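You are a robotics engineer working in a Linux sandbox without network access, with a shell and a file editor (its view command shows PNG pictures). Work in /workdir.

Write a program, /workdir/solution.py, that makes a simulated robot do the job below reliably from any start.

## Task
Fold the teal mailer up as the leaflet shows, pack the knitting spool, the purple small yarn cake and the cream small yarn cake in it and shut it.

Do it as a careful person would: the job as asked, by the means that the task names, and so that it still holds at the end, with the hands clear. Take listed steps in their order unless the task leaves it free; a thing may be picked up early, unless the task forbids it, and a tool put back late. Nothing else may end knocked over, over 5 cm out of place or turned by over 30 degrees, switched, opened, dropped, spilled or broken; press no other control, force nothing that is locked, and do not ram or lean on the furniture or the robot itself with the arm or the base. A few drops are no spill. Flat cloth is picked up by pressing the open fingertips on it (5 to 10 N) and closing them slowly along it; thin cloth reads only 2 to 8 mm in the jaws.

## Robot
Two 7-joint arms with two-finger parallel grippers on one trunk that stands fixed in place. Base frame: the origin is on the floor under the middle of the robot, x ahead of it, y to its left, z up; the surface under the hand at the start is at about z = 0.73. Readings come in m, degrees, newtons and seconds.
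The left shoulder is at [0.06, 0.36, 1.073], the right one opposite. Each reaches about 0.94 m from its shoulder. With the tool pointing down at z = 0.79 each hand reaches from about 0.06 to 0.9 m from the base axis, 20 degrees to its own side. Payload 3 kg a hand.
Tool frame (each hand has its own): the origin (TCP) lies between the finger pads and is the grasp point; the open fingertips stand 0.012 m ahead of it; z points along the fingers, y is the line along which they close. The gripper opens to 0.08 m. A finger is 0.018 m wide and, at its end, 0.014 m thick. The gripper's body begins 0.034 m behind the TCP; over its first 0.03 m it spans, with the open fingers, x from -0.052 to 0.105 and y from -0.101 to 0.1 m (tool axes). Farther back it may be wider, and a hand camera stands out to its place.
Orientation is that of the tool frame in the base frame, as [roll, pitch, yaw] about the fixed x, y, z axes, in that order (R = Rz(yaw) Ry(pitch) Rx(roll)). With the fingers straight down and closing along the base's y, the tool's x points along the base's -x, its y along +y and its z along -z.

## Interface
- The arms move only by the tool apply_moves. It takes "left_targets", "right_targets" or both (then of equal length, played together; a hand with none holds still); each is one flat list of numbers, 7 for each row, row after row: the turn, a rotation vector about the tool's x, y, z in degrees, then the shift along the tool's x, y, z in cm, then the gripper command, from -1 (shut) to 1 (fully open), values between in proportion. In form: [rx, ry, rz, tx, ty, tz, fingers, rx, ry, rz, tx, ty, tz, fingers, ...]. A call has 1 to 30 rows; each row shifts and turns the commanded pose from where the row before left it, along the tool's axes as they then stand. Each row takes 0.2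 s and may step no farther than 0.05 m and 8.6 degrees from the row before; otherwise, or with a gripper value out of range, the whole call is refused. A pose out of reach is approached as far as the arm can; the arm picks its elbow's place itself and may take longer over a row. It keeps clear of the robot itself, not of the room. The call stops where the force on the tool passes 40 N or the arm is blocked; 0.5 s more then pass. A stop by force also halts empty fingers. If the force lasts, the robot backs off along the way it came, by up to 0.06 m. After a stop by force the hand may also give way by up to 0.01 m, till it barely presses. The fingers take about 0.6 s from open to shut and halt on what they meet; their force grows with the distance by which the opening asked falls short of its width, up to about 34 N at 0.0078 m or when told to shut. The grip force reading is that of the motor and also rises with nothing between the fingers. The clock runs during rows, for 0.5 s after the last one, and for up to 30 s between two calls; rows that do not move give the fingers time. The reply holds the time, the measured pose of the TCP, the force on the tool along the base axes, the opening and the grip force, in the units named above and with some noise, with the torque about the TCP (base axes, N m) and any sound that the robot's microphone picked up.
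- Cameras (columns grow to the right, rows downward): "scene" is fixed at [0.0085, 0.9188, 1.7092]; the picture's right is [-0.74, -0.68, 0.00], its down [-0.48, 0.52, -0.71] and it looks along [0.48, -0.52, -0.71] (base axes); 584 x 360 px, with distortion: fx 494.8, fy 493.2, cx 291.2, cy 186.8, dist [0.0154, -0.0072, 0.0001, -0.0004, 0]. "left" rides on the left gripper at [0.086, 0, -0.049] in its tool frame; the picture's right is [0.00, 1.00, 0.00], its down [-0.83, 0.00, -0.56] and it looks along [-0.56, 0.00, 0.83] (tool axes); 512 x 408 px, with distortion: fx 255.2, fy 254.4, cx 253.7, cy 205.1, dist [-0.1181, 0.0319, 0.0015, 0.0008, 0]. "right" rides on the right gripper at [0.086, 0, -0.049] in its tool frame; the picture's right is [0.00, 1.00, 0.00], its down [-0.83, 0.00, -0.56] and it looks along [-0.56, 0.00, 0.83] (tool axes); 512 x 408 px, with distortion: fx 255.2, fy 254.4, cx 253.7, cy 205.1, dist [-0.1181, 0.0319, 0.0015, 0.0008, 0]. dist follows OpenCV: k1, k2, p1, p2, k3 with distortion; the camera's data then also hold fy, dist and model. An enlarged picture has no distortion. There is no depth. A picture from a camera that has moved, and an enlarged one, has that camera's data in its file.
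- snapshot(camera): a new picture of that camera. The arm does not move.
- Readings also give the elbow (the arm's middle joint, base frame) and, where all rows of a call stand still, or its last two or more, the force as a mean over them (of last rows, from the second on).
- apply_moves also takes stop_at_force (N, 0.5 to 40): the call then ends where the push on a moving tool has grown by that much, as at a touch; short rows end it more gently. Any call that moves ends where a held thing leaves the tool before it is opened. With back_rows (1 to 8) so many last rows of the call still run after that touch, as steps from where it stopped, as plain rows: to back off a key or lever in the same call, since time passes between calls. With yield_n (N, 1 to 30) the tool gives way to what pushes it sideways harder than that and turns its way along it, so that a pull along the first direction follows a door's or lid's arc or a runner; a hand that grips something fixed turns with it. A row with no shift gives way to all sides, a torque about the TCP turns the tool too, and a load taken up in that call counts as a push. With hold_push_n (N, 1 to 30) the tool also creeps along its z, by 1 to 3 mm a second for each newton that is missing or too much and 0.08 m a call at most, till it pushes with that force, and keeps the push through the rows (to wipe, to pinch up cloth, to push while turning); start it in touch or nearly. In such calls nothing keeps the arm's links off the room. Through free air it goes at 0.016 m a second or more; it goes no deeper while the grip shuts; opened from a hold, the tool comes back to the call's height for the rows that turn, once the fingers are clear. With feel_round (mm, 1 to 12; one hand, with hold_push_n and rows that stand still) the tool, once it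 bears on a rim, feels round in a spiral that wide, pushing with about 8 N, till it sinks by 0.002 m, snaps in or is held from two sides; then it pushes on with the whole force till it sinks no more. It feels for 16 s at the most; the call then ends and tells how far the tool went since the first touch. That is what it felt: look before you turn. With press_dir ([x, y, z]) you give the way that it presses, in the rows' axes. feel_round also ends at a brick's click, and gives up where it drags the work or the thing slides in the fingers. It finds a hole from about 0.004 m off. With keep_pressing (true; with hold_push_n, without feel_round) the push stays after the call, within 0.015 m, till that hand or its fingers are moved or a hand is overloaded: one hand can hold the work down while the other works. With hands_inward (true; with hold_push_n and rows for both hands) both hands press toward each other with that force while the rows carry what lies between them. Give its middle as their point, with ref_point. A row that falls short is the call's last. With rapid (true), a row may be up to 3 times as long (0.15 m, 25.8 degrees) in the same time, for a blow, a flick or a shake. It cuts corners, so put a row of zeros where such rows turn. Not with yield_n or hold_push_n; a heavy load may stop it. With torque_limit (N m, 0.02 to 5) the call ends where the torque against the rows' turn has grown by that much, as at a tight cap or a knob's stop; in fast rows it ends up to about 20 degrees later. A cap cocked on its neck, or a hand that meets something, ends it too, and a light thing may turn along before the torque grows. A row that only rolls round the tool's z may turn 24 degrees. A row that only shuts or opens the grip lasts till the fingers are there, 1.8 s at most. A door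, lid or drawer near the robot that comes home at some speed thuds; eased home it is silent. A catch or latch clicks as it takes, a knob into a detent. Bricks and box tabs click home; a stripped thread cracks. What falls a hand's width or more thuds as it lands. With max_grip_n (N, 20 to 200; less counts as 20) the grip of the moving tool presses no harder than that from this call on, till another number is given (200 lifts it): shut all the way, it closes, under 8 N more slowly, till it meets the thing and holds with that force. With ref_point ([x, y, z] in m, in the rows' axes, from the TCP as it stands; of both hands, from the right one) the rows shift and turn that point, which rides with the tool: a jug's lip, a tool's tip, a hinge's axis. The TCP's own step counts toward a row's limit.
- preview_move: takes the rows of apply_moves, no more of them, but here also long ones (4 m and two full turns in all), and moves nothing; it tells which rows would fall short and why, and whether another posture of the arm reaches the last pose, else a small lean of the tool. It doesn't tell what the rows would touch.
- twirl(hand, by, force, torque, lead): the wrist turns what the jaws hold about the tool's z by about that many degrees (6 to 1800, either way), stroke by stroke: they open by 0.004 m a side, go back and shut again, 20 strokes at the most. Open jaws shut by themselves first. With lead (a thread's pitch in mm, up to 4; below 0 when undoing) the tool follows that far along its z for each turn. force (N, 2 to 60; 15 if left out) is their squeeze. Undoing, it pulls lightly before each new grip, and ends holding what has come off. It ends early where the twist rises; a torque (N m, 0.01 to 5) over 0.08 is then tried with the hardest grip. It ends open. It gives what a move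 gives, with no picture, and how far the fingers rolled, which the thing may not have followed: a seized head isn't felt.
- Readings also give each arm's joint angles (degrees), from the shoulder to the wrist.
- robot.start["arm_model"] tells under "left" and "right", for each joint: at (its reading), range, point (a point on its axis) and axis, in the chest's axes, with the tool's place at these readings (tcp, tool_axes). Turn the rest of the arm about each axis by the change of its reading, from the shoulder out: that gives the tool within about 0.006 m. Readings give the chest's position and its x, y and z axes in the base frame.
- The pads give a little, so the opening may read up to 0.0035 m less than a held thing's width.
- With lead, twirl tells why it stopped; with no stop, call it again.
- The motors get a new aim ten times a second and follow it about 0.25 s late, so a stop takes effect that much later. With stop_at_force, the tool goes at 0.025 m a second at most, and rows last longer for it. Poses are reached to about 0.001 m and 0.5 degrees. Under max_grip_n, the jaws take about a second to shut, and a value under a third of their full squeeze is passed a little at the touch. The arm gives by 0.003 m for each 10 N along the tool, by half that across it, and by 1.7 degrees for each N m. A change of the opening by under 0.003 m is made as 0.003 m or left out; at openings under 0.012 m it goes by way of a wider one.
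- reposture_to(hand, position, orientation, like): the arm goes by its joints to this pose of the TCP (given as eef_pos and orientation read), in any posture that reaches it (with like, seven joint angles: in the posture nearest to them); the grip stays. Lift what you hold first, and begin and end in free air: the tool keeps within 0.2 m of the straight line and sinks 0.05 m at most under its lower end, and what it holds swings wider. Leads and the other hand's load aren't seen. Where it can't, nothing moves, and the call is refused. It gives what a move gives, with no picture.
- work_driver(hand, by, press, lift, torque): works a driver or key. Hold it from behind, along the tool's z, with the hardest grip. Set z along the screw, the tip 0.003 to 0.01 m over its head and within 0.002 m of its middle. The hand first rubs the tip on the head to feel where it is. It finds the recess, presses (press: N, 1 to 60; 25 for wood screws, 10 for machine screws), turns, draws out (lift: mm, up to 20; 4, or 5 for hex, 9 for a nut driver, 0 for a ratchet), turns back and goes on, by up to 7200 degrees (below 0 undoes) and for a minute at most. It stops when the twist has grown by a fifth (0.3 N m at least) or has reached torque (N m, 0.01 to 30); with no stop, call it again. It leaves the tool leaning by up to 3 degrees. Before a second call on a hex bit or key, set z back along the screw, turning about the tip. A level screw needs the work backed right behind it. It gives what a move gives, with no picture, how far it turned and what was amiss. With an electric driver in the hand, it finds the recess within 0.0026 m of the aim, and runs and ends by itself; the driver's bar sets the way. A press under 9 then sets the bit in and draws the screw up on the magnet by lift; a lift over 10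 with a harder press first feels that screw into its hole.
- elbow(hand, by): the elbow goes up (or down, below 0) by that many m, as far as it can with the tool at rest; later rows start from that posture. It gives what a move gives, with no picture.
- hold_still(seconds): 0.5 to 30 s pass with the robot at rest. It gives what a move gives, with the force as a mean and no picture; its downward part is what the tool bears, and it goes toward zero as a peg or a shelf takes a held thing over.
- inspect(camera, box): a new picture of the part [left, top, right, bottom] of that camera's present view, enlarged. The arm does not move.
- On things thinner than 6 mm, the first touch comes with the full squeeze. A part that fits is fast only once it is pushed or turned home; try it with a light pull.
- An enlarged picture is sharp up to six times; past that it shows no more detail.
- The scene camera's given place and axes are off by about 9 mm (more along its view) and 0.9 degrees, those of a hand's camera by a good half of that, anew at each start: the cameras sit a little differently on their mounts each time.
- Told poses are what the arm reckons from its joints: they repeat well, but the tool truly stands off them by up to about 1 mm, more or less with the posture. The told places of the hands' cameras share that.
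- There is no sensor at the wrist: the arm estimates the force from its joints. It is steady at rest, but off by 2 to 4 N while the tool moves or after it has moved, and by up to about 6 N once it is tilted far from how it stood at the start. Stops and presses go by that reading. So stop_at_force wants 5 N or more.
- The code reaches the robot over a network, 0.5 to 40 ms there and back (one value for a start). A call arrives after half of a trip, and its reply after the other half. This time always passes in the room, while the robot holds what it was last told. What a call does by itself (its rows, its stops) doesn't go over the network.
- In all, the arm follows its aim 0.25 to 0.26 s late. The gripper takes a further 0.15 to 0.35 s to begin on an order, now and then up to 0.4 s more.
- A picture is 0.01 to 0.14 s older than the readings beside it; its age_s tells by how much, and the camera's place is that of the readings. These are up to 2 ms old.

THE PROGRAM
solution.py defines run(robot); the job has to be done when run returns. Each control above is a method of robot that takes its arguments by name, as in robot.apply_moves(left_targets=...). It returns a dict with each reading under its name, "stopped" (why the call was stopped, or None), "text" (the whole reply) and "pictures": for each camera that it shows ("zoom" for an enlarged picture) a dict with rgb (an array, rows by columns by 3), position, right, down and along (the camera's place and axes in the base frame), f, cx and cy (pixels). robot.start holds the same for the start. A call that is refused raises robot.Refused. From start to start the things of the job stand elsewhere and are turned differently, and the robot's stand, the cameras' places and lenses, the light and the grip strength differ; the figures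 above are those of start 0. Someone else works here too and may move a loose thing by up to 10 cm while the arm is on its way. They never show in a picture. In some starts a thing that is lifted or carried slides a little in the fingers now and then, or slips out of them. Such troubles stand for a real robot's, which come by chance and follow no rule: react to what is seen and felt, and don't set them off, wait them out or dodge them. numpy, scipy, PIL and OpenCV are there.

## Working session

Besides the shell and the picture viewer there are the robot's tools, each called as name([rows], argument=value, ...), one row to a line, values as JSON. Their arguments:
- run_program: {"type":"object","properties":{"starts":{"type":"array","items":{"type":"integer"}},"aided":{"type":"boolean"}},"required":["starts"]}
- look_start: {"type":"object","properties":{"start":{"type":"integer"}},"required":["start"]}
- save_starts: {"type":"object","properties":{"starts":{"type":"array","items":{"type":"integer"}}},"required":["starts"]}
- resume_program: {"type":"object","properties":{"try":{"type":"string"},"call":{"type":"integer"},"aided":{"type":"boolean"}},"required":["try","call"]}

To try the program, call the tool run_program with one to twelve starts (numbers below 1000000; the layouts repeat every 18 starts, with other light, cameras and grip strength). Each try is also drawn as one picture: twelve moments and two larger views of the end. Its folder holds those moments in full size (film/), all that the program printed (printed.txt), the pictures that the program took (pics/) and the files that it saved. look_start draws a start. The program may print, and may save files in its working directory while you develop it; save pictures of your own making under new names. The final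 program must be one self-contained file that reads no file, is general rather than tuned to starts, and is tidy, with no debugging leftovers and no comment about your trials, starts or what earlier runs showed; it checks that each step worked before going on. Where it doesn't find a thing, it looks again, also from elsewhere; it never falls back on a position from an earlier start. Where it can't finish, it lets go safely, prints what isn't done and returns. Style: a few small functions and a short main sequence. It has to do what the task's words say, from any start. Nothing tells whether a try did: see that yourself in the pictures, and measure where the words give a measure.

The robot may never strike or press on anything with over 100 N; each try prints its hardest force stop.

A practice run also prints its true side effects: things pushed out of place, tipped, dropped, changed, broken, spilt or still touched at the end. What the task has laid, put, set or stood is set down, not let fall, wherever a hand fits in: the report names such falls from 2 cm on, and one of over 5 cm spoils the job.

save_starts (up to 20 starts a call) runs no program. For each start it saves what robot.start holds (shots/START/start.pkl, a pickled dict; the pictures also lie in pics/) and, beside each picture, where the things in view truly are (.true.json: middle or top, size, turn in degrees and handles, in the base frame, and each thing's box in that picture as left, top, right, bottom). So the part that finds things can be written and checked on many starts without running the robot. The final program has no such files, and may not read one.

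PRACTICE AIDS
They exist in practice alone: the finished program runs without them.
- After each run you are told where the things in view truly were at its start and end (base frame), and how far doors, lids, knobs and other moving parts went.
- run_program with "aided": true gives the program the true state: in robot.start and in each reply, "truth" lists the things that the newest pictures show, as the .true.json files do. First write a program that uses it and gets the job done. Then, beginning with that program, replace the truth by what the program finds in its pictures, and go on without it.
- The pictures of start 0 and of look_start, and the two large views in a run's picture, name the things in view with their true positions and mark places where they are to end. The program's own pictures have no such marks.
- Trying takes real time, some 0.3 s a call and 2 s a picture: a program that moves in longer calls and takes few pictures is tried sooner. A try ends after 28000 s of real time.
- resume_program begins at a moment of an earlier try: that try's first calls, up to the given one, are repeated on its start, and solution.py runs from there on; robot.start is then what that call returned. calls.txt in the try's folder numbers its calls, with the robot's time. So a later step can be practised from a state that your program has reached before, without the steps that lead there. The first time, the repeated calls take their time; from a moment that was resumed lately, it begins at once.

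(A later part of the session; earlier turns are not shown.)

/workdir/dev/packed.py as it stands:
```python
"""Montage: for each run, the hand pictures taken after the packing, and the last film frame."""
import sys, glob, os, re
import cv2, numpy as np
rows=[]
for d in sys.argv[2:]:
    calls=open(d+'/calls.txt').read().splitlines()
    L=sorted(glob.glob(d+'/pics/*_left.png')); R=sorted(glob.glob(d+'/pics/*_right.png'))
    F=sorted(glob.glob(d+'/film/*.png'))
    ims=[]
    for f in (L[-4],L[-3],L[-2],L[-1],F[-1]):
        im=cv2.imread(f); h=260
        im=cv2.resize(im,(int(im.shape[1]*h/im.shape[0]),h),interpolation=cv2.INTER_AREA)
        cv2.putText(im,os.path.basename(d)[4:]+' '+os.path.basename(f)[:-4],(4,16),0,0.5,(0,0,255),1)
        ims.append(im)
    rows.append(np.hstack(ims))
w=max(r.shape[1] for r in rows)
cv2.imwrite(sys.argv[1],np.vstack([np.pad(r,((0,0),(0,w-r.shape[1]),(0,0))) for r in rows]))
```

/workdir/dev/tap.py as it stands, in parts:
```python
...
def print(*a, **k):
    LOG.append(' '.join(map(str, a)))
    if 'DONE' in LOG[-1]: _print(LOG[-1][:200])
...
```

```bash
cd /workdir && md5sum solution.py runs/097_start215/solution.py && python dev/packed.py /tmp/p3.png runs/097_start207 runs/097_start208 runs/097_start209 runs/097_start210 runs/097_start211 && python dev/packed.py /tmp/p4.png runs/097_start212 runs/097_start213 runs/097_start214 runs/097_start215; for d in runs/096_* runs/097_*; do echo "$d: $(cat $d/printed.txt | tr '\n' '|')"; done; head -5 runs/097_start210/calls.txt | cut -c1-300
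```

```text
d5007cfbcf8b2e0a5c6f44c61cb4587f  solution.py
d5007cfbcf8b2e0a5c6f44c61cb4587f  runs/097_start215/solution.py
runs/096_start198: The mailer is folded, packed and shut.|
runs/096_start199: The mailer is folded, packed and shut.|
runs/096_start200: The mailer is folded, packed and shut.|
runs/096_start201: The mailer is folded, packed and shut.|
runs/096_start202: The mailer is folded, packed and shut.|
runs/096_start203: The mailer is folded, packed and shut.|
runs/096_start204: The mailer is folded, packed and shut.|
runs/096_start205: The mailer is folded, packed and shut.|
runs/096_start206: The mailer is folded, packed and shut.|
runs/097_start207: The mailer is folded, packed and shut.|
runs/097_start208: The mailer is folded, packed and shut.|
runs/097_start209: The mailer is folded, packed and shut.|
runs/097_start210: The mailer is folded, packed and shut.|
runs/097_start211: The mailer is folded, packed and shut.|
runs/097_start212: The mailer is folded, packed and shut.|
runs/097_start213: The mailer is folded, packed and shut.|
runs/097_start214: The mailer is folded, packed and shut.|
runs/097_start215: The mailer is folded, packed and shut.|
1 1.3 s apply_moves
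2 1.3 s snapshot
3 3.5 s apply_moves
4 3.5 s snapshot
5 3.6 s snapshot
```

View /tmp/p3.png

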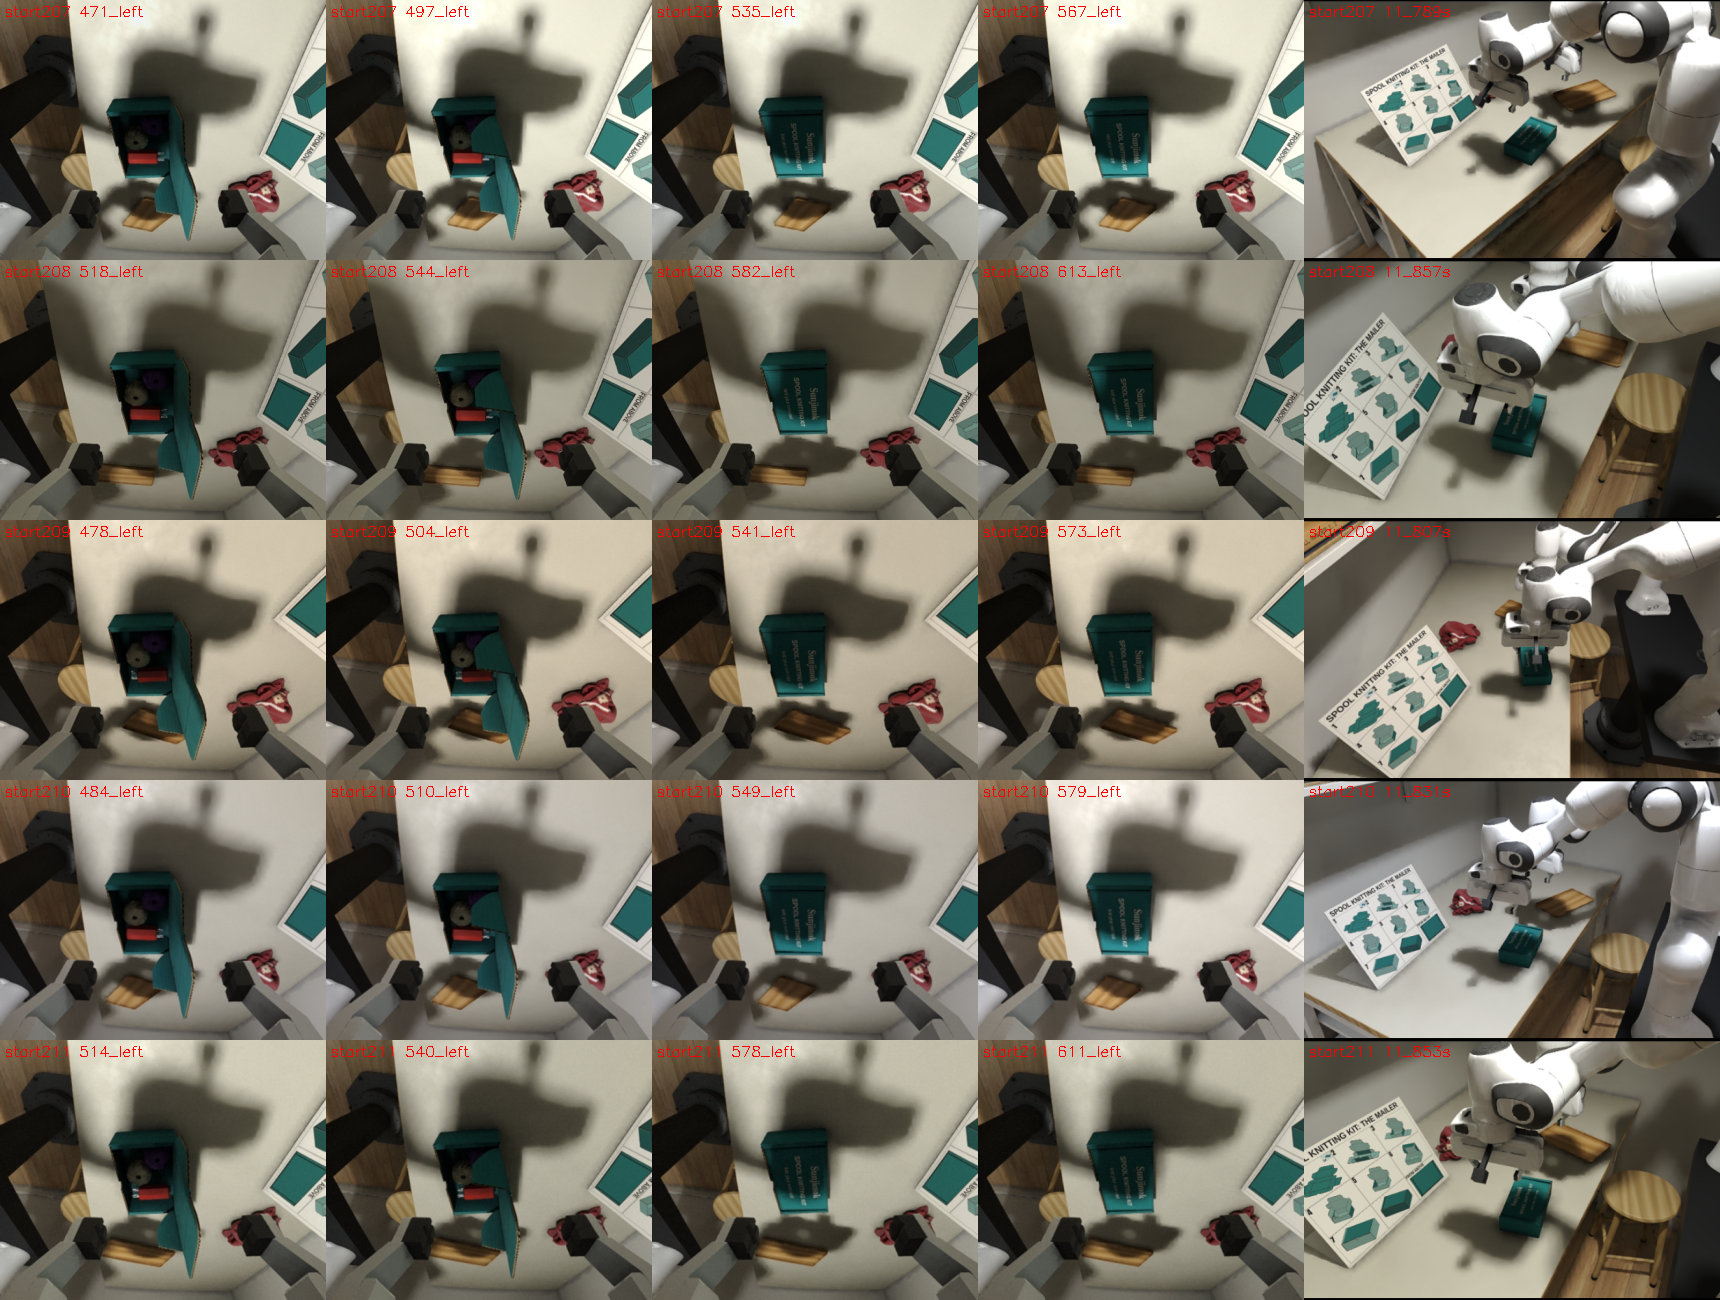

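View /tmp/p4.png

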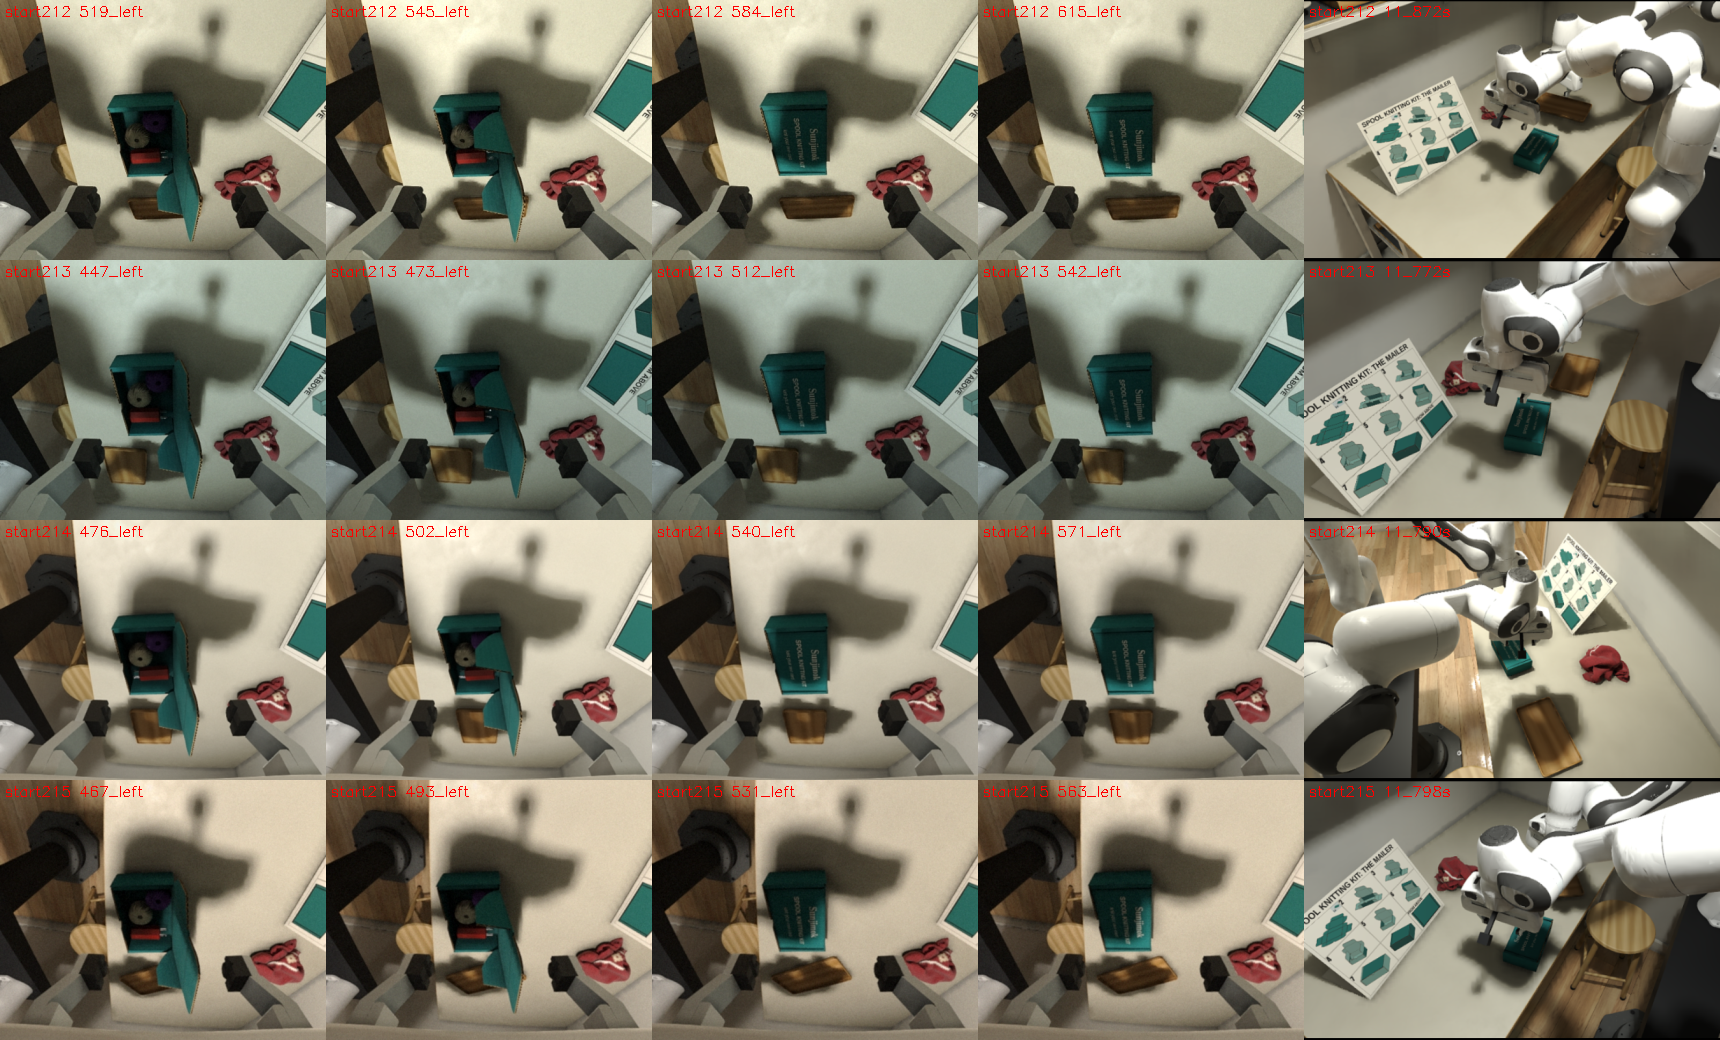

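```bash
cd /workdir && for d in runs/096_* runs/097_*; do echo "== $d: $(grep -v -E '^[0-9]+ [0-9.]+ s [a-z_]+$' $d/calls.txt | awk '{$1="";$2="";$3=""; print}' | sort | uniq -c | cut -c1-150 | tr '\n' '|' | cut -c1-500)"; done; wc -l solution.py; grep -n "^def \|^class \|^    def " solution.py
```

```text
== runs/096_start198: 
== runs/096_start199: 
== runs/096_start200: 
== runs/096_start201: 
== runs/096_start202: 
== runs/096_start203: 
== runs/096_start204: 
== runs/096_start205: 
== runs/096_start206: 
== runs/097_start207: 
== runs/097_start208: 
== runs/097_start209: 
== runs/097_start210: 
== runs/097_start211: 
== runs/097_start212: 
== runs/097_start213: 
== runs/097_start214: 
== runs/097_start215: 
1105 solution.py
24:class Trouble(Exception):
30:def rot(axis, degrees):
34:def cs(degrees):
38:def bearing(vector):
42:def attitude(camera, lean=0.0, toward=0.0):
48:def split(hand, R):
57:def rows_between(a, b, n):
66:class Rig:
69:    def __init__(self, robot):
75:    def pose(self, hand):
78:    def width(self, hand):
81:    def load(self, hand):
84:    def view(self, hand):
87:    def call(self, control, **arguments):
94:    def wait(self, seconds):
97:    def go(self, **ways):
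110:    def plan(self, ways, step, turn):
123:    def move(self, step=45.0, turn=8.0, loose=0, **ways):
144:    def lift(self, hand, height, **options):
148:    def jaws(self, hand, width, rows=4):
151:    def press(self, hand, newtons, unloaded):
163:def blank():
165:    def both(half):
190:class Mailer(dict):
195:    def changed(self, figures):
198:    def world(self, point):
201:    def local(self, point):
204:    def at(self, point, R, width, tool=(0, 0, TIP)):
209:    def frames(self):
225:def sample(image, pixels):
229:def spots(frames, rows):
234:class View:
237:    def __init__(self, picture, mount):
250:    def remount(self, mount):
255:    def pixels(self, points):
259:    def point(self, pixel, height):
263:    def above(self, corner, size, height):
268:    def faces(self, frames):
274:    def silhouette(self, frames):
280:    def cover(self, frames):
285:    def rim(self, frames, window):
314:def cover(views, box):
319:def search(views, box, free):
336:def refine(views, box, free, cameras=()):
343:    def frames_at(x):
349:    def misfit(x):
363:def locate(views, box):
374:def fit(views, box, angles):
383:def table_edge(view):
390:def disc(diameter):
394:def share(mask, kernel):
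399:def peak(score):
403:def red(r, g, b):
407:def purple(r, g, b):
411:def cream(r, g, b):
415:def find_patch(image, mask):
422:def find_hole(image, mask):
431:def find_spool(image, mask):
443:    def stripes(a):
452:def viewpoint(target, heading, lean, distance):
458:def station(box, hand, swing=0, distance=380):
464:def survey(rig):
486:def look(rig, box, *angles):
504:def side_hand(s):
508:def hold_down(rig, box, hand, spot, R, tool=(0, 0, TIP), newtons=20.0, width=80, level=0, shove=9):
519:def let_go(rig, height=90):
530:def pinch(rig, hand, way, thickness):
541:def hold_front(rig, box, s):
546:def hold_side(rig, box, s):
551:def tipped(rig, box, s, angle):
558:def slide(rig, box, goal, step):
567:def bring(rig, box, place):
596:class Flap:
599:    def __init__(self, box, hand, hinge, out, length, camera, width):
604:    def at(self, ahead, up):
607:    def arc(self, angle, squeeze=0.0, below=0.0):
615:def prise(rig, flap, angle, curl, below):
628:def front_wall(rig, box):
643:def prise_lid(rig, box):
651:def hold_right_side(rig, box):
655:def raise_lid(rig, box):
657:    def way(angle, reach, width):
675:def back_wall(rig, box):
679:    def behind(v, z, lean):
682:    def under(angle, reach=128):
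700:def ears(rig, box, s):
702:    def back(a, gap=0.0, z=30.0, r=38.0):
706:    def front(a, gap=0.0, z=28.0, r=38.0):
720:def raise_side(rig, box, s):
731:def roll_over(rig, box, s):
733:    def way(bend, reach, lean, backing):
751:def latch(rig, box, s, home):
755:    def go(*way, step=3):
774:def side_wall(rig, box, s, home):
787:class Thing:
800:    def seen(self, view, low, high):
804:    def find(self, view, low, high):
816:def seek(rig, box, thing, edge):
835:def seek_fallen(rig, box, thing):
845:def grasp_attitude(box, thing, middle, pointing, others):
852:    def room(heading):
861:def holding(rig):
865:def set_down(rig, thing, way):
877:def pack(rig, box, thing, edge):
892:    def way(u, z, width, v=thing.spot[1]):
913:def packed(box, thing, views):
924:class LidFlap:
927:    def __init__(self, box, s):
941:    def point(self, out, ahead):
944:    def pinch(self, angle, reach, width, push=0.0):
950:    def edge(self, angle, push):
957:    def squeeze(self, depth, width):
962:def crease(rig, flap, push, depth, width):
964:    def go(way, **options):
981:def wing(rig, box, s):
991:def shut(rig, box):
993:    def on_lid(slope, width, press=0.0, reach=55.0):
998:    def steer(slope, tuck):
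1004:    def go(way, step):
1028:def press_ridges(rig, box):
1038:def back_off(rig):
1050:def attempt(rig, box, place, action, expected, check=None):
1069:def steps(rig, box, edge):
1071:    def both(part, *angle):
1096:def run(robot):
```

```bash
cd /workdir && python - <<'EOF'
import glob
for d in sorted(glob.glob('runs/096_*')+glob.glob('runs/097_*')):
    seg=[];n=0
    for l in open(d+'/calls.txt'):
        if 'snapshot' in l:
            if n: seg.append(n)
            n=0
        else: n+=1
    print(d[9:], seg)
EOF
sed -n 60,160p solution.py; sed -n 500,642p solution.py; sed -n 1036,1105p solution.py
```

```text
start198 [1, 1, 1, 1, 13, 13, 22, 20, 22, 20, 15, 19, 19, 36, 34, 15, 2, 1, 15, 2, 1, 15, 2, 1, 13, 22, 23, 35, 30]
start199 [1, 1, 1, 1, 13, 13, 23, 15, 21, 22, 21, 15, 19, 19, 35, 49, 15, 2, 1, 10, 2, 1, 15, 2, 1, 15, 2, 1, 13, 22, 23, 35, 29]
start200 [1, 1, 1, 1, 13, 13, 23, 21, 15, 23, 22, 15, 19, 19, 36, 41, 15, 2, 1, 1, 15, 2, 1, 15, 2, 1, 13, 22, 23, 35, 29]
start201 [1, 1, 1, 1, 13, 13, 13, 13, 15, 13, 21, 15, 18, 20, 22, 20, 15, 19, 19, 38, 33, 15, 2, 1, 15, 2, 1, 15, 2, 1, 1, 13, 22, 23, 34, 28]
start202 [1, 1, 1, 1, 13, 13, 13, 13, 13, 13, 21, 20, 21, 20, 15, 19, 19, 35, 34, 15, 2, 1, 1, 15, 3, 2, 1, 15, 3, 2, 1, 1, 1, 1, 13, 3, 22, 3, 23, 3, 34, 28]
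start203 [1, 1, 1, 1, 13, 13, 13, 13, 17, 22, 20, 22, 20, 15, 19, 19, 36, 41, 15, 2, 1, 15, 2, 1, 15, 2, 1, 13, 22, 23, 35, 31]
start204 [1, 1, 1, 1, 12, 13, 13, 13, 13, 13, 22, 20, 21, 20, 15, 19, 19, 36, 33, 15, 2, 1, 15, 2, 1, 16, 2, 1, 14, 22, 23, 35, 28]
start205 [1, 1, 1, 1, 13, 14, 13, 13, 13, 13, 13, 13, 13, 13, 13, 13, 23, 20, 15, 22, 21, 15, 19, 19, 35, 33, 15, 2, 1, 15, 2, 1, 16, 2, 1, 13, 22, 23, 35, 29]
start206 [1, 1, 1, 1, 13, 14, 14, 23, 20, 21, 21, 15, 19, 19, 36, 42, 15, 2, 1, 15, 2, 1, 15, 2, 1, 14, 22, 23, 34, 29]
start207 [1, 1, 1, 1, 13, 13, 13, 13, 22, 20, 15, 22, 22, 15, 19, 19, 36, 35, 15, 2, 1, 15, 2, 1, 16, 2, 1, 14, 22, 23, 34, 29]
start208 [1, 1, 1, 1, 14, 13, 13, 13, 13, 13, 22, 20, 21, 21, 15, 19, 19, 38, 34, 15, 2, 1, 15, 2, 1, 10, 2, 1, 16, 2, 1, 9, 2, 1, 14, 22, 23, 35, 28]
start209 [1, 1, 1, 1, 13, 13, 13, 13, 13, 13, 23, 20, 22, 20, 15, 19, 19, 35, 34, 15, 2, 1, 15, 2, 1, 15, 2, 1, 13, 22, 23, 34, 29]
start210 [1, 1, 1, 1, 13, 13, 13, 13, 13, 16, 22, 20, 22, 21, 15, 19, 19, 37, 33, 15, 2, 1, 15, 2, 1, 15, 2, 1, 13, 22, 23, 35, 28]
start211 [1, 1, 1, 1, 13, 13, 13, 13, 13, 13, 14, 22, 21, 15, 22, 20, 15, 19, 19, 35, 35, 15, 2, 1, 15, 2, 1, 15, 2, 1, 13, 22, 23, 35, 30]
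start212 [1, 1, 1, 1, 13, 13, 13, 12, 13, 13, 22, 19, 18, 21, 21, 15, 19, 19, 36, 36, 15, 2, 1, 10, 2, 1, 15, 2, 1, 16, 2, 1, 13, 22, 23, 35, 29]
start213 [1, 1, 1, 1, 13, 13, 16, 22, 20, 22, 21, 15, 19, 19, 46, 33, 15, 2, 1, 15, 2, 1, 15, 2, 1, 14, 22, 23, 35, 28]
start214 [1, 1, 1, 1, 13, 13, 13, 13, 12, 13, 23, 20, 21, 20, 15, 19, 19, 36, 33, 15, 2, 1, 15, 2, 1, 15, 2, 1, 13, 22, 23, 34, 29]
start215 [1, 1, 1, 1, 12, 13, 13, 13, 13, 23, 21, 22, 21, 15, 19, 19, 36, 33, 15, 2, 1, 15, 2, 1, 16, 2, 1, 13, 22, 23, 34, 29]
    R = Rot.from_rotvec(way[:, 3:6] * [1, 1, 0], degrees=True) * Rot.from_matrix([attitude(h) for h in way[:, 5]])
    return np.column_stack([(R[:-1].inv() * R[1:]).as_rotvec(degrees=True),
                            R[:-1].inv().apply(np.diff(way[:, :3], axis=0)) / 10,
                            np.clip(way[1:, 6] / 40 - 1, -1, 1)])


class Rig:
    """Both arms. A way point is (TCP position, attitude, opening)."""

    def __init__(self, robot):
        self.robot, self.reply = robot, robot.start
        self.aim = {h: (*self.pose(h), 80) for h in HANDS}
        self.mounts = {h: np.zeros(6) for h in HANDS}
        self.holder, self.clicks = None, 0

    def pose(self, hand):
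        return 1000 * np.array(self.reply[hand + '_eef_pos']), rot('xyz', self.reply[hand + '_orientation'])

    def width(self, hand):
        return 1000 * self.reply[hand + '_gripper_width']

    def load(self, hand):
        return self.reply[hand + '_ft_force'][2]

    def view(self, hand):
        return View(self.robot.snapshot(camera=hand)['pictures'][hand], self.mounts[hand])

    def call(self, control, **arguments):
        try:
            self.reply = getattr(self.robot, control)(**arguments)
        except self.robot.Refused as why:
            raise Trouble(why)
        self.clicks += sum(line.count('click') for line in re.findall('^heard.*', self.reply['text'], re.M))

    def wait(self, seconds):
        self.call('hold_still', seconds=seconds)

    def go(self, **ways):
        """Move through free air and end on the exact poses, elbows up: the errors and twists of rows add up."""
        try:
            self.move(**ways)
        except Trouble as why:
            if 'out of reach' not in str(why):
                raise
        for hand, (p, R, _) in ways.items():
            now = self.reply[hand + '_joint angles']
            self.call('reposture_to', hand=hand, position=(p / 1000).tolist(), like=[0, 0, 0, now[3], 0, 55, now[6]],
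                      orientation=Rot.from_matrix(R).as_euler('xyz', degrees=True).tolist())
        self.aim.update(ways)

    def plan(self, ways, step, turn):
        """For each hand the way points cut into rows, and for each row the leg that it is on."""
        points = {h: [np.r_[p, split(h, R), w] for p, R, w in [self.aim[h]] + way] for h, way in ways.items()}
        rows, legs = {h: [] for h in ways}, []
        for leg, ends in enumerate(zip(*(zip(p, p[1:]) for p in points.values()))):
            fine = np.vstack([rows_between(a, b, 8) for a, b in ends])
            turns, shifts = np.linalg.norm(fine[:, :6].reshape(-1, 2, 3), axis=2).max(0) * [8, 80]
            n = max(1, int(np.ceil(max(turns / turn, shifts / step) - 1e-6)))
            legs += [leg] * n
            for h, (a, b) in zip(ways, ends):
                rows[h].extend(rows_between(a, b, n))
        return rows, legs

    def move(self, step=45.0, turn=8.0, loose=0, **ways):
        """Go through the way points; `loose` times the move goes on after card has slid off a finger."""
        options = {k: ways.pop(k) for k in list(ways) if k not in HANDS}
        ways = {h: w if isinstance(w, list) else [w] for h, w in ways.items()}
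        ways = {h: w + w[-1:] * (max(map(len, ways.values())) - len(w)) for h, w in ways.items()}
        rows, legs = self.plan(ways, step, turn)
        for k in range(0, len(legs), 30):
            targets = {h + '_targets': np.ravel(r[k:k + 30]).tolist() for h, r in rows.items()}
            self.call('apply_moves', **targets, **options)
            why = self.reply['stopped'] or ''.join(re.findall('.*out of reach.*', self.reply['text']))
            if why:
                row = re.search(r'row (\d+)', why)
                row = min(k + int(row[1]) - 1 if row else k, len(legs) - 1)
                for h in HANDS:
                    if h in ways or h in why:
                        self.aim[h] = (*self.pose(h), 40 * (rows[h][row][6] + 1) if h in ways else self.aim[h][2])
                if loose and 'left the tool' in why:
                    return self.move(step, turn, loose - 1, **{h: w[legs[row]:] for h, w in ways.items()}, **options)
                raise Trouble(why)
        self.aim.update({h: w[-1] for h, w in ways.items()})

    def lift(self, hand, height, **options):
        p, R, w = self.aim[hand]
        self.move(**{hand: (p + [0, 0, height], R, w)}, **options)

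    def jaws(self, hand, width, rows=4):
        self.move(loose=3, **{hand: [(*self.aim[hand][:2], width)] * rows})

    def press(self, hand, newtons, unloaded):
        """Go down or up till the hand bears on what is under it with that force."""
        missing = 2.0
        for _ in range(8):
            self.lift(hand, -np.clip(missing / 3.5, -4, 4), step=3, loose=3)
            missing = newtons - (self.load(hand) - unloaded)
            if abs(missing) < 2.5:
                break




# ---------------------------------------------------------------- holding and sliding

def side_hand(s):
    return 'right' if s > 0 else 'left'


def hold_down(rig, box, hand, spot, R, tool=(0, 0, TIP), newtons=20.0, width=80, level=0, shove=9):
    """Press the fingertips on a panel that lies flat; a leaning hand also shoves it the way that it points."""
    rig.move(**{hand: [box.at([*spot, level + z], R, width, tool) for z in (110, 16)]})
    rig.move(step=4, **{hand: box.at([*spot, level + 8], R, width, tool)})
    unloaded, rig.holder = rig.load(hand), hand
    rig.move(step=3, **{hand: box.at([*spot, level - 1], R, width, tool)})
    rig.press(hand, newtons, unloaded)
    p, R, _ = rig.aim[hand]
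    rig.move(step=2, **{hand: (p + R[:, 2] * [shove, shove, 0], R, width)})


def let_go(rig, height=90):
    """Take the hand that holds the mailer off it."""
    hand, rig.holder = rig.holder, None
    if hand:
        rig.lift(hand, 3.5, step=2, loose=2)
        if rig.aim[hand][2] < 40:
            rig.jaws(hand, 40)
        rig.lift(hand, 10, step=5, loose=2)
        rig.lift(hand, height)


def pinch(rig, hand, way, thickness):
    """Grip a standing wall, and press it onto the table."""
    rig.move(**{hand: way[0]})
    rig.move(step=15, **{hand: way[1:]})
    rig.holder = hand
    rig.jaws(hand, 0)
    rig.lift(hand, -4, step=2)
    if abs(rig.width(hand) - thickness) > 1.6:
        raise Trouble('the wall is not between the fingers')


def hold_front(rig, box, s):
    R = attitude(90 - 90 * s, 30, 90 - 90 * s)
    pinch(rig, side_hand(s), [box.at([s * u, v, z], R, 50) for u, v, z in ((66, -90, 130), (56, -60, 75), (56, -56.5, 35))], 3)


def hold_side(rig, box, s):
    R = attitude(-90, 25, -90)
    pinch(rig, side_hand(s), [box.at([s * 90, v, z], R, 28) for v, z in ((-80, 135), (-45, 72), (-36, 46))], 9.5)


def tipped(rig, box, s, angle):
    """The holder's way point that tips side s up about the other side's bottom edge."""
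    p, R, width = rig.aim[rig.holder]
    tip, pivot = rot('z', box['yaw']) @ rot('y', -angle * s) @ rot('z', -box['yaw']), box.world([-s * 93.4, 0, 0])
    return pivot + tip @ (p - pivot) + [0, 0, 4], tip @ R, width


def slide(rig, box, goal, step):
    """Move the holding hand so that the mailer goes along to the goal's x, y and yaw."""
    p, R, w = rig.aim[rig.holder]
    spot, R = box.local(p), rot('z', -box['yaw']) @ R
    places = np.linspace([box[k] for k in PLACE], goal, int(abs(goal[2] - box['yaw']) / 5) + 2)
    rig.move(step=step, **{rig.holder: [box.changed(zip(PLACE, q)).at(spot, R, w, (0, 0, 0)) for q in places]})
    box.update(zip(PLACE, goal))


def bring(rig, box, place):
    """Slide the mailer to that x, y and yaw: while flat under the fingertips, which slip, and later by a wall."""
    gain = 1.0
    for _ in range(12):
        now = np.array([box[k] for k in PLACE])
        if np.all(np.abs(place - now) < (11, 14, 5)):
            return
        way = (place - now) * (1, 1, gain)
        way[2] = np.clip(way[2], -110, 110)
        if box['front'] < 45:
            rig.move(right=station(box, 'right', 0, 450))
            hold_down(rig, box, 'left', (-30, 20), attitude(180), newtons=10)
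            slide(rig, box, now + way, 12)
            box.update(zip(PLACE, place))
        else:
            rig.move(left=station(box.changed({'y': max(box['y'], place[1])}), 'left', 0, 450))
            (hold_side if box['outer', 1] > 80 else hold_front)(rig, box, 1)
            rig.lift('right', 3.5, step=2)
            slide(rig, box, now + way, 20)
            rig.lift('right', -3.5, step=2)
        let_go(rig)
        look(rig, box, 'front')
        if abs(way[2]) > 5:
            gain = 1 / np.clip((box['yaw'] - now[2]) / way[2], 0.25, 1)
    raise Trouble('the mailer does not slide into place')


# ---------------------------------------------------------------- front and back wall

class Flap:
    """A panel that lies flat and turns up about a crease, worked by the outer face of one finger."""

    def __init__(self, box, hand, hinge, out, length, camera, width):
        self.box, self.hand, self.length, self.width = box, hand, length, width
        self.hinge, self.out, self.R = np.array([*hinge, SKIN]), np.append(cs(out), 0), attitude(camera)
        self.tool = (0, -np.sign(self.R[:, 1] @ self.out) * (width / 2 + FINGER), TIP)

    def at(self, ahead, up):
        return self.box.at(self.hinge + ahead * self.out + [0, 0, up], self.R, self.width, self.tool)

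    def arc(self, angle, squeeze=0.0, below=0.0):
        """The finger against the panel's edge, its tip `below` that, pushed in by `squeeze`."""
        c, s = cs(angle)
        if angle > 90:
            return self.at((self.length - below) * c + SKIN * s - squeeze, (self.length - below) * s - SKIN * c)
        return self.at((self.length - squeeze) * c + SKIN * s, (self.length - squeeze) * s - SKIN * c - below)


def prise(rig, flap, angle, curl, below):
    """Lift a flat panel by the friction of a finger on its edge, so that it stays a little open.

    The arm yields up or down as it pushes; `below` makes up for that, so that the fingertip just skims the table."""
    hand, length, squeeze = flap.hand, flap.length, 5.5
    rig.move(**{hand: [flap.at(length + 11, 110), flap.at(length + 11, 6)]})
    rig.move(step=3, **{hand: flap.at(length + 8, -2.3)})
    rig.move(step=1.5, **{hand: flap.at(length - squeeze, -below)})
    steps = np.linspace(0, angle, int(np.radians(angle) * length / 5) + 2)[1:]
    rig.move(step=8, **{hand: [flap.arc(a, squeeze + curl * a / angle) for a in steps]})
    rig.move(step=8, **{hand: [flap.arc(angle - 8, -2), flap.arc(angle - 15, -10), flap.arc(angle / 3, -20)]})


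def front_wall(rig, box):
    hold_down(rig, box, 'left', (-30, 35), attitude(-90, 40, 90), (-8, 0, TIP))
    flap, start = Flap(box, 'right', (38, -56.5), -90, 54.5, 0, 80), box['front']
    if start < 22:
        prise(rig, flap, 70, 0, 0.9)
        start = 28
    else:
        rig.move(right=[flap.at(80, 110), flap.at(80, 30)])
    rig.move(right=flap.arc(start, -14, 9))
    rig.move(step=40, right=[flap.arc(a, 1.5, 9) for a in np.linspace(start, 132, 16)])
    rig.move(step=1, right=[flap.arc(a, 1.5, 9) for a in (138, 144, 149)])
    rig.wait(6)
    rig.move(step=40, right=[flap.arc(a, -3, 9) for a in range(142, 60, -10)] + [flap.at(45, 45), flap.at(80, 150)])


# ---------------------------------------------------------------- the job

def back_off(rig):
    """Open both hands and draw them back from whatever they touch, the holding hand last."""
    hands, rig.holder = sorted(HANDS, key=lambda hand: hand == rig.holder), None
    for hand in hands:
        p, R, width = rig.aim[hand]
        if p[2] < TABLE + 230:
            with suppress(Trouble):
                rig.jaws(hand, min(max(width, rig.width(hand)) + 20, 80))
            with suppress(Trouble):
                rig.move(step=15, loose=3, **{hand: (p - 60 * R[:, 2], R, rig.aim[hand][2])})


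def attempt(rig, box, place, action, expected, check=None):
    """Act and look, till the angles in `expected`, given as name: (value, tolerance), are seen."""
    why = 'it did not stay as it should'
    for _ in range(10):
        try:
            if place:
                bring(rig, box, place)
            action()
            box.update({name: value for name, (value, _) in expected.items()})
            let_go(rig)
        except Trouble as trouble:
            why = trouble
            back_off(rig)
        views = look(rig, box, *expected)
        if all(abs(box[name] - value) < most for name, (value, most) in expected.items()) and (not check or check(views)):
            return
    raise Trouble(why)


def steps(rig, box, edge):
    """The job's steps: a name, the place where both hands reach the work, the action, and what is to be seen then."""
    def both(part, *angle):
        return {(part, s): angle for s in (1, -1)}
    place = (min(edge + 110, 595), 178, -50)
    yield 'the front wall', place, lambda: front_wall(rig, box), {'front': (86, 9), **both('front ear', -6, 25)}
    yield "the lid's crease", place, lambda: prise_lid(rig, box), {'lid': (14, 8)}
    yield 'raising the lid', place, lambda: raise_lid(rig, box), {'back': (40, 16), 'lid': (28, 16)}
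    yield 'the back wall', place, lambda: back_wall(rig, box), {'back': (82, 12), 'lid': (-11, 11), 'front': (80, 20)}
    place = (max(edge + 70, 585), 260, -90)
    for s in (-1, 1):
        folded = {('front ear', s): (88, 23), ('back ear', s): (88, 23), 'back': (77, 25), 'lid': (-8, 25)}
        yield f'the {side_hand(s)} ears', place, lambda: ears(rig, box, s), folded
    for s in (1, -1):
        home = rig.clicks + 2
        yield (f'the {side_hand(s)} wall', place, lambda: side_wall(rig, box, s, home),
               {('outer', s): (89.6, 8)}, lambda _: rig.clicks >= home)
    place = (place[0], 170, -78)
    for thing in THINGS:
        yield f'packing {thing.name}', place, lambda: pack(rig, box, thing, edge), {}, lambda views: packed(box, thing, views)
    for s in (1, -1):
        yield f'the {side_hand(s)} wing', place, lambda: wing(rig, box, s), {('wing', s): (92, 20)}
    yield ('shutting the lid', None, lambda: shut(rig, box),
           {'lid': (91, 40), 'tuck': (90, 130)}, lambda _: box['lid'] > 87.5 and box['tuck'] > 80)
    yield 'pressing the side walls home', None, lambda: press_ridges(rig, box), {'lid': (91, 4)}


def run(robot):
    rig, name = Rig(robot), 'finding the mailer'
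    try:
        box, edge = survey(rig)
        for name, *step in steps(rig, box, edge):
            attempt(rig, box, *step)
        print('The mailer is folded, packed and shut.')
    except Trouble as why:
        print(f'Not done, from this step on: {name} ({why}).')
        back_off(rig)
```

```bash
cd /workdir && cat dev/odd.py dev/calls.py dev/mk.py; ls dev; ls runs | sed 's/_start.*//' | sort | uniq -c | tail -22
```

```text
"""odd.py run: per start the steps with more looks than usual, stops and back-offs"""
import sys,glob,re
for f in sorted(glob.glob(f'/workdir/runs/{sys.argv[1]}*/log.txt')):
    if len(sys.argv)>2 and f.split('/')[-2].split('start')[1] in sys.argv[2:]: continue
    L=open(f).read().split('\n'); out=[]; name='survey'; cur=[]
    def flush():
        n=sum(l.startswith('  look') for l in cur); bad=[re.sub(r'stopped in row|the force on the tool passed its limit|\(the readings.*|; the comm.*','',l.strip())[:60] for l in cur if (l.startswith('    !') and 'left the tool' not in l) or ('back off' in l and 'passed its' not in l) or 'out of reach' in l]
        low=[l.split()[-1] for l in cur if 'low match' in l]
        if n>1 or bad or len(low)>1: out.append(f"{name.replace('the ','')}: {n} looks {' | '.join(bad)} {'low '+','.join(low) if len(low)>1 else ''}")
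    for l in L:
        if l and not l.startswith(' '): flush(); name,cur=l,[]
        else: cur.append(l)
    print(f.split('/')[-2],name[:60]); [print('    ',o) for o in out]
import sys,pickle
for f in('a_core',): exec(open(f'/workdir/dev/src/{f}.py').read())
np.set_printoptions(precision=1, suppress=True, linewidth=200)
import glob
R=pickle.load(open(glob.glob(f'/workdir/runs/{sys.argv[1]}*/rec.pkl')[0],'rb')); a,b=int(sys.argv[2]),int(sys.argv[3]); both=len(sys.argv)>4 and sys.argv[4]
for c in R['calls']:
    if a<=c['call']<=b and c['box']:
        B=Mailer(c['box']); M=rot('z',B['yaw']); r=c['reply']; out=f"{c['call']} {c['by'][:9]}"
        for h in (HANDS if both=='b' else c['hands']):
            p=1000*np.array(r[h+'_eef_pos']); Q=rot('xyz',r[h+'_orientation'])
            out+=f" |{h[0]} tip{B.local(p+TIP*Q[:,2])} e{(p-c['aim'][h][0])@M} F{np.array(r[h+'_ft_force'])@M} w{1000*r[h+'_gripper_width']:.1f}"
            if both=='j': out+=f" {np.round(r[h+'_joint angles']).astype(int)}"
        print(re.sub(r'\[ +','[',re.sub(' +',' ',out)))
"""mk.py [final] | [run_folder step_name] [until=name]"""
import sys,pickle,os,py_compile
os.chdir('/workdir'); a=sys.argv[1:]
src=''.join(open(f'dev/src/{f}.py').read() for f in('a_core','b_see','c_ops'))
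if a!=['final']:
    until=[x[6:] for x in a if x.startswith('until=')]; a=[x for x in a if not x.startswith('until=')]; res=None
    if a:
        st=[s for s in pickle.load(open(f'runs/{a[0]}/rec.pkl','rb'))['states'] if a[1] in s['name']][0]; st['name']=st['name'].replace("the lid's wings",'the right wing'); res=pickle.dumps(st).hex(); print('resume',a[0],'call',st['call'],st['name'])
    src+=open('dev/tap.py').read()+f'RESUME = {res!r}\nUNTIL = {(until or [None])[0]!r}\n'
    if os.path.exists('dev/extra.py'): src+=open('dev/extra.py').read()
open('solution.py','w').write(src); py_compile.compile('solution.py',doraise=True)
aid.py
atcall.py
atlook.py
atraw.py
calls.py
core.py
dry.py
dry2.py
e1.py
e10.py
e2.py
e3.py
e4.py
e5.py
e6.py
e7.py
e8.py
e9.py
e9b.py
ed.py
edges.pkl
extra_probe.py
extra_shut.py
f1.py
f10.py
f2.py
f3.py
f4.py
f5.py
f6.py
f7.py
f8.py
f9.py
fdata.py
final_096.py
fset.py
geo.py
jlook.py
joints.py
kin.py
kin2.py
layouts.py
lib0.py
log.py
mk.py
mk.sh
near.py
odd.py
ops.py
ops_043.py
over.py
packed.py
probe_head.py
prs.py
r1.py
r2.py
rect.py
relook.py
relook2.py
rename.py
see.py
sim.py
src
src_058
src_061
src_067
src_078
src_084
src_090
src_095
t0.py
t1.py
t2.py
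t3.py
tap.py
trace.py
v1.py
v2.py
v3.py
v4.py
v5.py
x1.py
xlib.py
      1 074
      1 075
      1 076
      1 077
      1 078
      1 079
      1 080
      1 081
      1 082
      1 083
      8 084
      1 085
      1 086
      1 087
     10 090
      1 091
      6 092
      1 093
      5 094
      1 095
      9 096
      9 097
```

```bash
cd /workdir && sed -n 786,922p solution.py; for d in runs/096_start199 runs/097_start208 runs/097_start212; do echo $d; ls $d/pics | grep png | tr '\n' ' ' | cut -c400-; echo; done
```

```text
@dataclass
class Thing:
    name: str
    colour: callable
    finder: callable
    level: float    # the height at which the finder sees it
    width: float
    hold: float     # the opening asked of the jaws: yarn is held lightly
    height: float   # of the fingertips that hold it
    lean: float
    spot: tuple     # where in the box it is let go, the jaws turned by `turn`, and the u that it is then pushed to
    turn: float
    end: float

    def seen(self, view, low, high):
        image = view.above(low, np.int32(high - low), self.level)
        return image, self.colour(*cv2.split(cv2.GaussianBlur(image, (0, 0), 1.2)))

    def find(self, view, low, high):
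        """Its x and y and the way it points, if it shows between those two corners."""
        found = self.finder(*self.seen(view, low, high))
        return found and (low + found[0], found[1])


THINGS = (Thing('the knitting spool', red, find_spool, 21, 34, 0, 16, 0, (38, 1), 0, 58),
          Thing('the purple yarn cake', purple, find_patch, 31, 54, 40, 26, 20, (-29, 23), 0, -48),
          Thing('the cream yarn cake', cream, find_hole, 42, 54, 40, 26, 20, (-5.5, -18), 12, -5.5))
SHOULDER = np.array([60, -360])


def seek(rig, box, thing, edge):
    """Find the thing on the table and look at it from close by; also gives where the other things are."""
    low, high = np.array([edge + 5, -470]), np.array([880, 40])
    for *target, turn in ((min(edge + 210, 690), -200, 0), (edge + 150, -340, 40), (edge + 150, -70, -40), (760, -220, 25)):
        rig.move(right=viewpoint(target, 180, 12, 370))
        view = rig.view('right')
        found, *others = [t.find(view, low, high) for t in THINGS[THINGS.index(thing):]]
        for _ in range(3 if found else 0):
            rough = found[0]
            lean = np.interp(np.linalg.norm(rough - SHOULDER), (650, 910), (20, -15))
            rig.move(right=viewpoint(rough, bearing(SHOULDER - rough) + turn, lean, 225 if rough[1] < -40 else 300))
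            found = thing.find(rig.view('right'), np.maximum(rough - 140, low), np.minimum(rough + 140, high))
            if not found:
                break
            if np.linalg.norm(found[0] - rough) < 20:
                return *found, [other[0] for other in others if other]
    return seek_fallen(rig, box, thing)


def seek_fallen(rig, box, thing):
    """Find a thing that has slipped out of the fingers in or near the box."""
    views, middle = look(rig, box), box.world([0, -30, 0])[:2]
    rig.move(left=station(box, 'left', 0, 450))
    found = [f for f in (thing.find(view, middle - 180, middle + 180) for view in views) if f]
    if not found:
        raise Trouble(f'{thing.name} is not found')
    return np.mean([f[0] for f in found], 0), found[0][1], []


def grasp_attitude(box, thing, middle, pointing, others):
    """An attitude within reach that keeps fingers and camera off the box and the other things."""
    home, distance = bearing(SHOULDER - middle), np.linalg.norm(SHOULDER - middle)
    if pointing is not None:
        return attitude(home + (pointing - home + 90) % 180 - 90, np.clip((distance - 755) / 3.5, 0, 20), home)
    others = others + [box.world([u, v, 0])[:2] for u in (-66, 0, 66) for v in (-30, 10, 50)]

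    def room(heading):
        parts = [(middle + 42 * cs(heading + 90), 20), (middle - 42 * cs(heading + 90), 20), (middle + 120 * cs(heading), 35)]
        return min([28] + [np.linalg.norm(p - q) - size for p, size in parts for q in others])
    turns = (0, -25, 25, -50, 50, -75, 75) if distance > 520 else (75, -75, 100, -100, 50, -50)
    inside = np.all(np.abs(box.local(np.append(middle, 0))[:2]) < (90, 56))
    heading = box['yaw'] + thing.turn - 90 if inside else max((home + turn for turn in turns), key=room)
    return attitude(heading, thing.lean, heading)


def holding(rig):
    return rig.width('right') > 20 and rig.reply['right_grasp_force'] > 1.5


def set_down(rig, thing, way):
    """Lower the thing till it stands, and open the jaws."""
    p, R, _ = way
    try:
        rig.move(step=5, stop_at_force=10, right=(p, R, thing.hold))
    except Trouble:
        if rig.pose('right')[0][2] > p[2] + 14:
            raise
    rig.jaws('right', thing.width + 6)
    rig.lift('right', 62 - thing.height, step=20)


def pack(rig, box, thing, edge):
    """Take the thing, set it down in the box where the jaws have room, and push it on to its place."""
    rig.move(left=station(box, 'left', 0, 450))
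    middle, pointing, others = seek(rig, box, thing, edge)
    R = grasp_attitude(box, thing, middle, pointing, others)
    grasp = np.append(middle, TABLE + thing.height) - TIP * R[:, 2]
    rig.move(right=[(grasp + [0, 0, z], R, thing.width + 16) for z in (90, 34)])
    rig.move(step=5, stop_at_force=10, right=(grasp, R, thing.width + 16))
    rig.jaws('right', thing.hold, 6)
    rig.lift('right', 75, step=25, loose=2)
    if not holding(rig):
        raise Trouble(f'{thing.name} is not between the fingers')
    heading = thing.turn - 90
    upright = attitude(heading, bearing((-R[2, 2], -R[2, 0])), heading)

    def way(u, z, width, v=thing.spot[1]):
        return box.at([u, v, z], upright, width)
    carried = [rig.aim['right'], way(220, 100, thing.hold, -15), way(thing.spot[0], 100, thing.hold, -15),
               way(thing.spot[0], thing.height + 62, thing.hold)]
    try:
        rig.move(step=35, right=carried)
        set_down(rig, thing, way(thing.spot[0], thing.height - 1, 0))
    except Trouble:
        if holding(rig):
            rig.move(step=35, right=carried[::-1])
            set_down(rig, thing, (grasp, R, 0))
        raise
    push = thing.end - thing.spot[0]
    if push:
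        u, back = thing.spot[0] - np.sign(push) * (thing.width / 2 + FINGER), -8 * np.sign(push)
        rig.move(step=15, right=[way(u + back, 62, 0)] * 3 + [way(u + back, thing.height - 1, 0)])
        rig.move(step=5, right=[way(u + share * push, thing.height - 1, 0) for share in (1, 0.7)])
    rig.lift('right', 80)
    rig.move(right=way(120, 170, 80, -25))


def packed(box, thing, views):
    """Whether the thing shows at its place in the box."""
    goal, half = box.world([thing.end, thing.spot[1], 0])[:2], 0.3 * thing.width
    return max(thing.seen(view, goal - half, goal + half)[1].mean() for view in views) > 0.75


# ---------------------------------------------------------------- the lid

HINGE = np.array([0, 57, 56.3])   # the middle of the lid's crease

runs/096_start199
t.png 287_left.png 288_right.png 342_left.png 343_right.png 359_left.png 360_right.png 364_right.png 366_right.png 377_left.png 378_right.png 381_right.png 384_right.png 401_left.png 402_right.png 405_right.png 407_right.png 424_left.png 425_right.png 428_right.png 430_right.png 445_left.png 446_right.png 470_left.png 471_right.png 496_left.png 497_right.png 535_left.png 536_right.png 567_left.png 568_right.png 

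runs/097_start208
t.png 244_left.png 245_right.png 267_left.png 268_right.png 290_left.png 291_right.png 333_left.png 334_right.png 371_left.png 372_right.png 389_left.png 390_right.png 393_right.png 395_right.png 412_left.png 413_right.png 416_right.png 418_right.png 430_left.png 431_right.png 434_right.png 436_right.png 454_left.png 455_right.png 458_right.png 460_right.png 470_left.png 471_right.png 474_right.png 477_right.png 492_left.png 493_right.png 518_left.png 519_right.png 544_left.png 545_right.png 582_left.png 583_right.png 613_left.png 614_right.png 

runs/097_start212
t.png 246_left.png 247_right.png 264_left.png 265_right.png 287_left.png 288_right.png 310_left.png 311_right.png 350_left.png 351_right.png 390_left.png 391_right.png 408_left.png 409_right.png 412_right.png 414_right.png 426_left.png 427_right.png 430_right.png 432_right.png 449_left.png 450_right.png 453_right.png 455_right.png 473_left.png 474_right.png 477_right.png 479_right.png 494_left.png 495_right.png 519_left.png 520_right.png 545_left.png 546_right.png 584_left.png 585_right.png 615_left.png 616_right.png 
```

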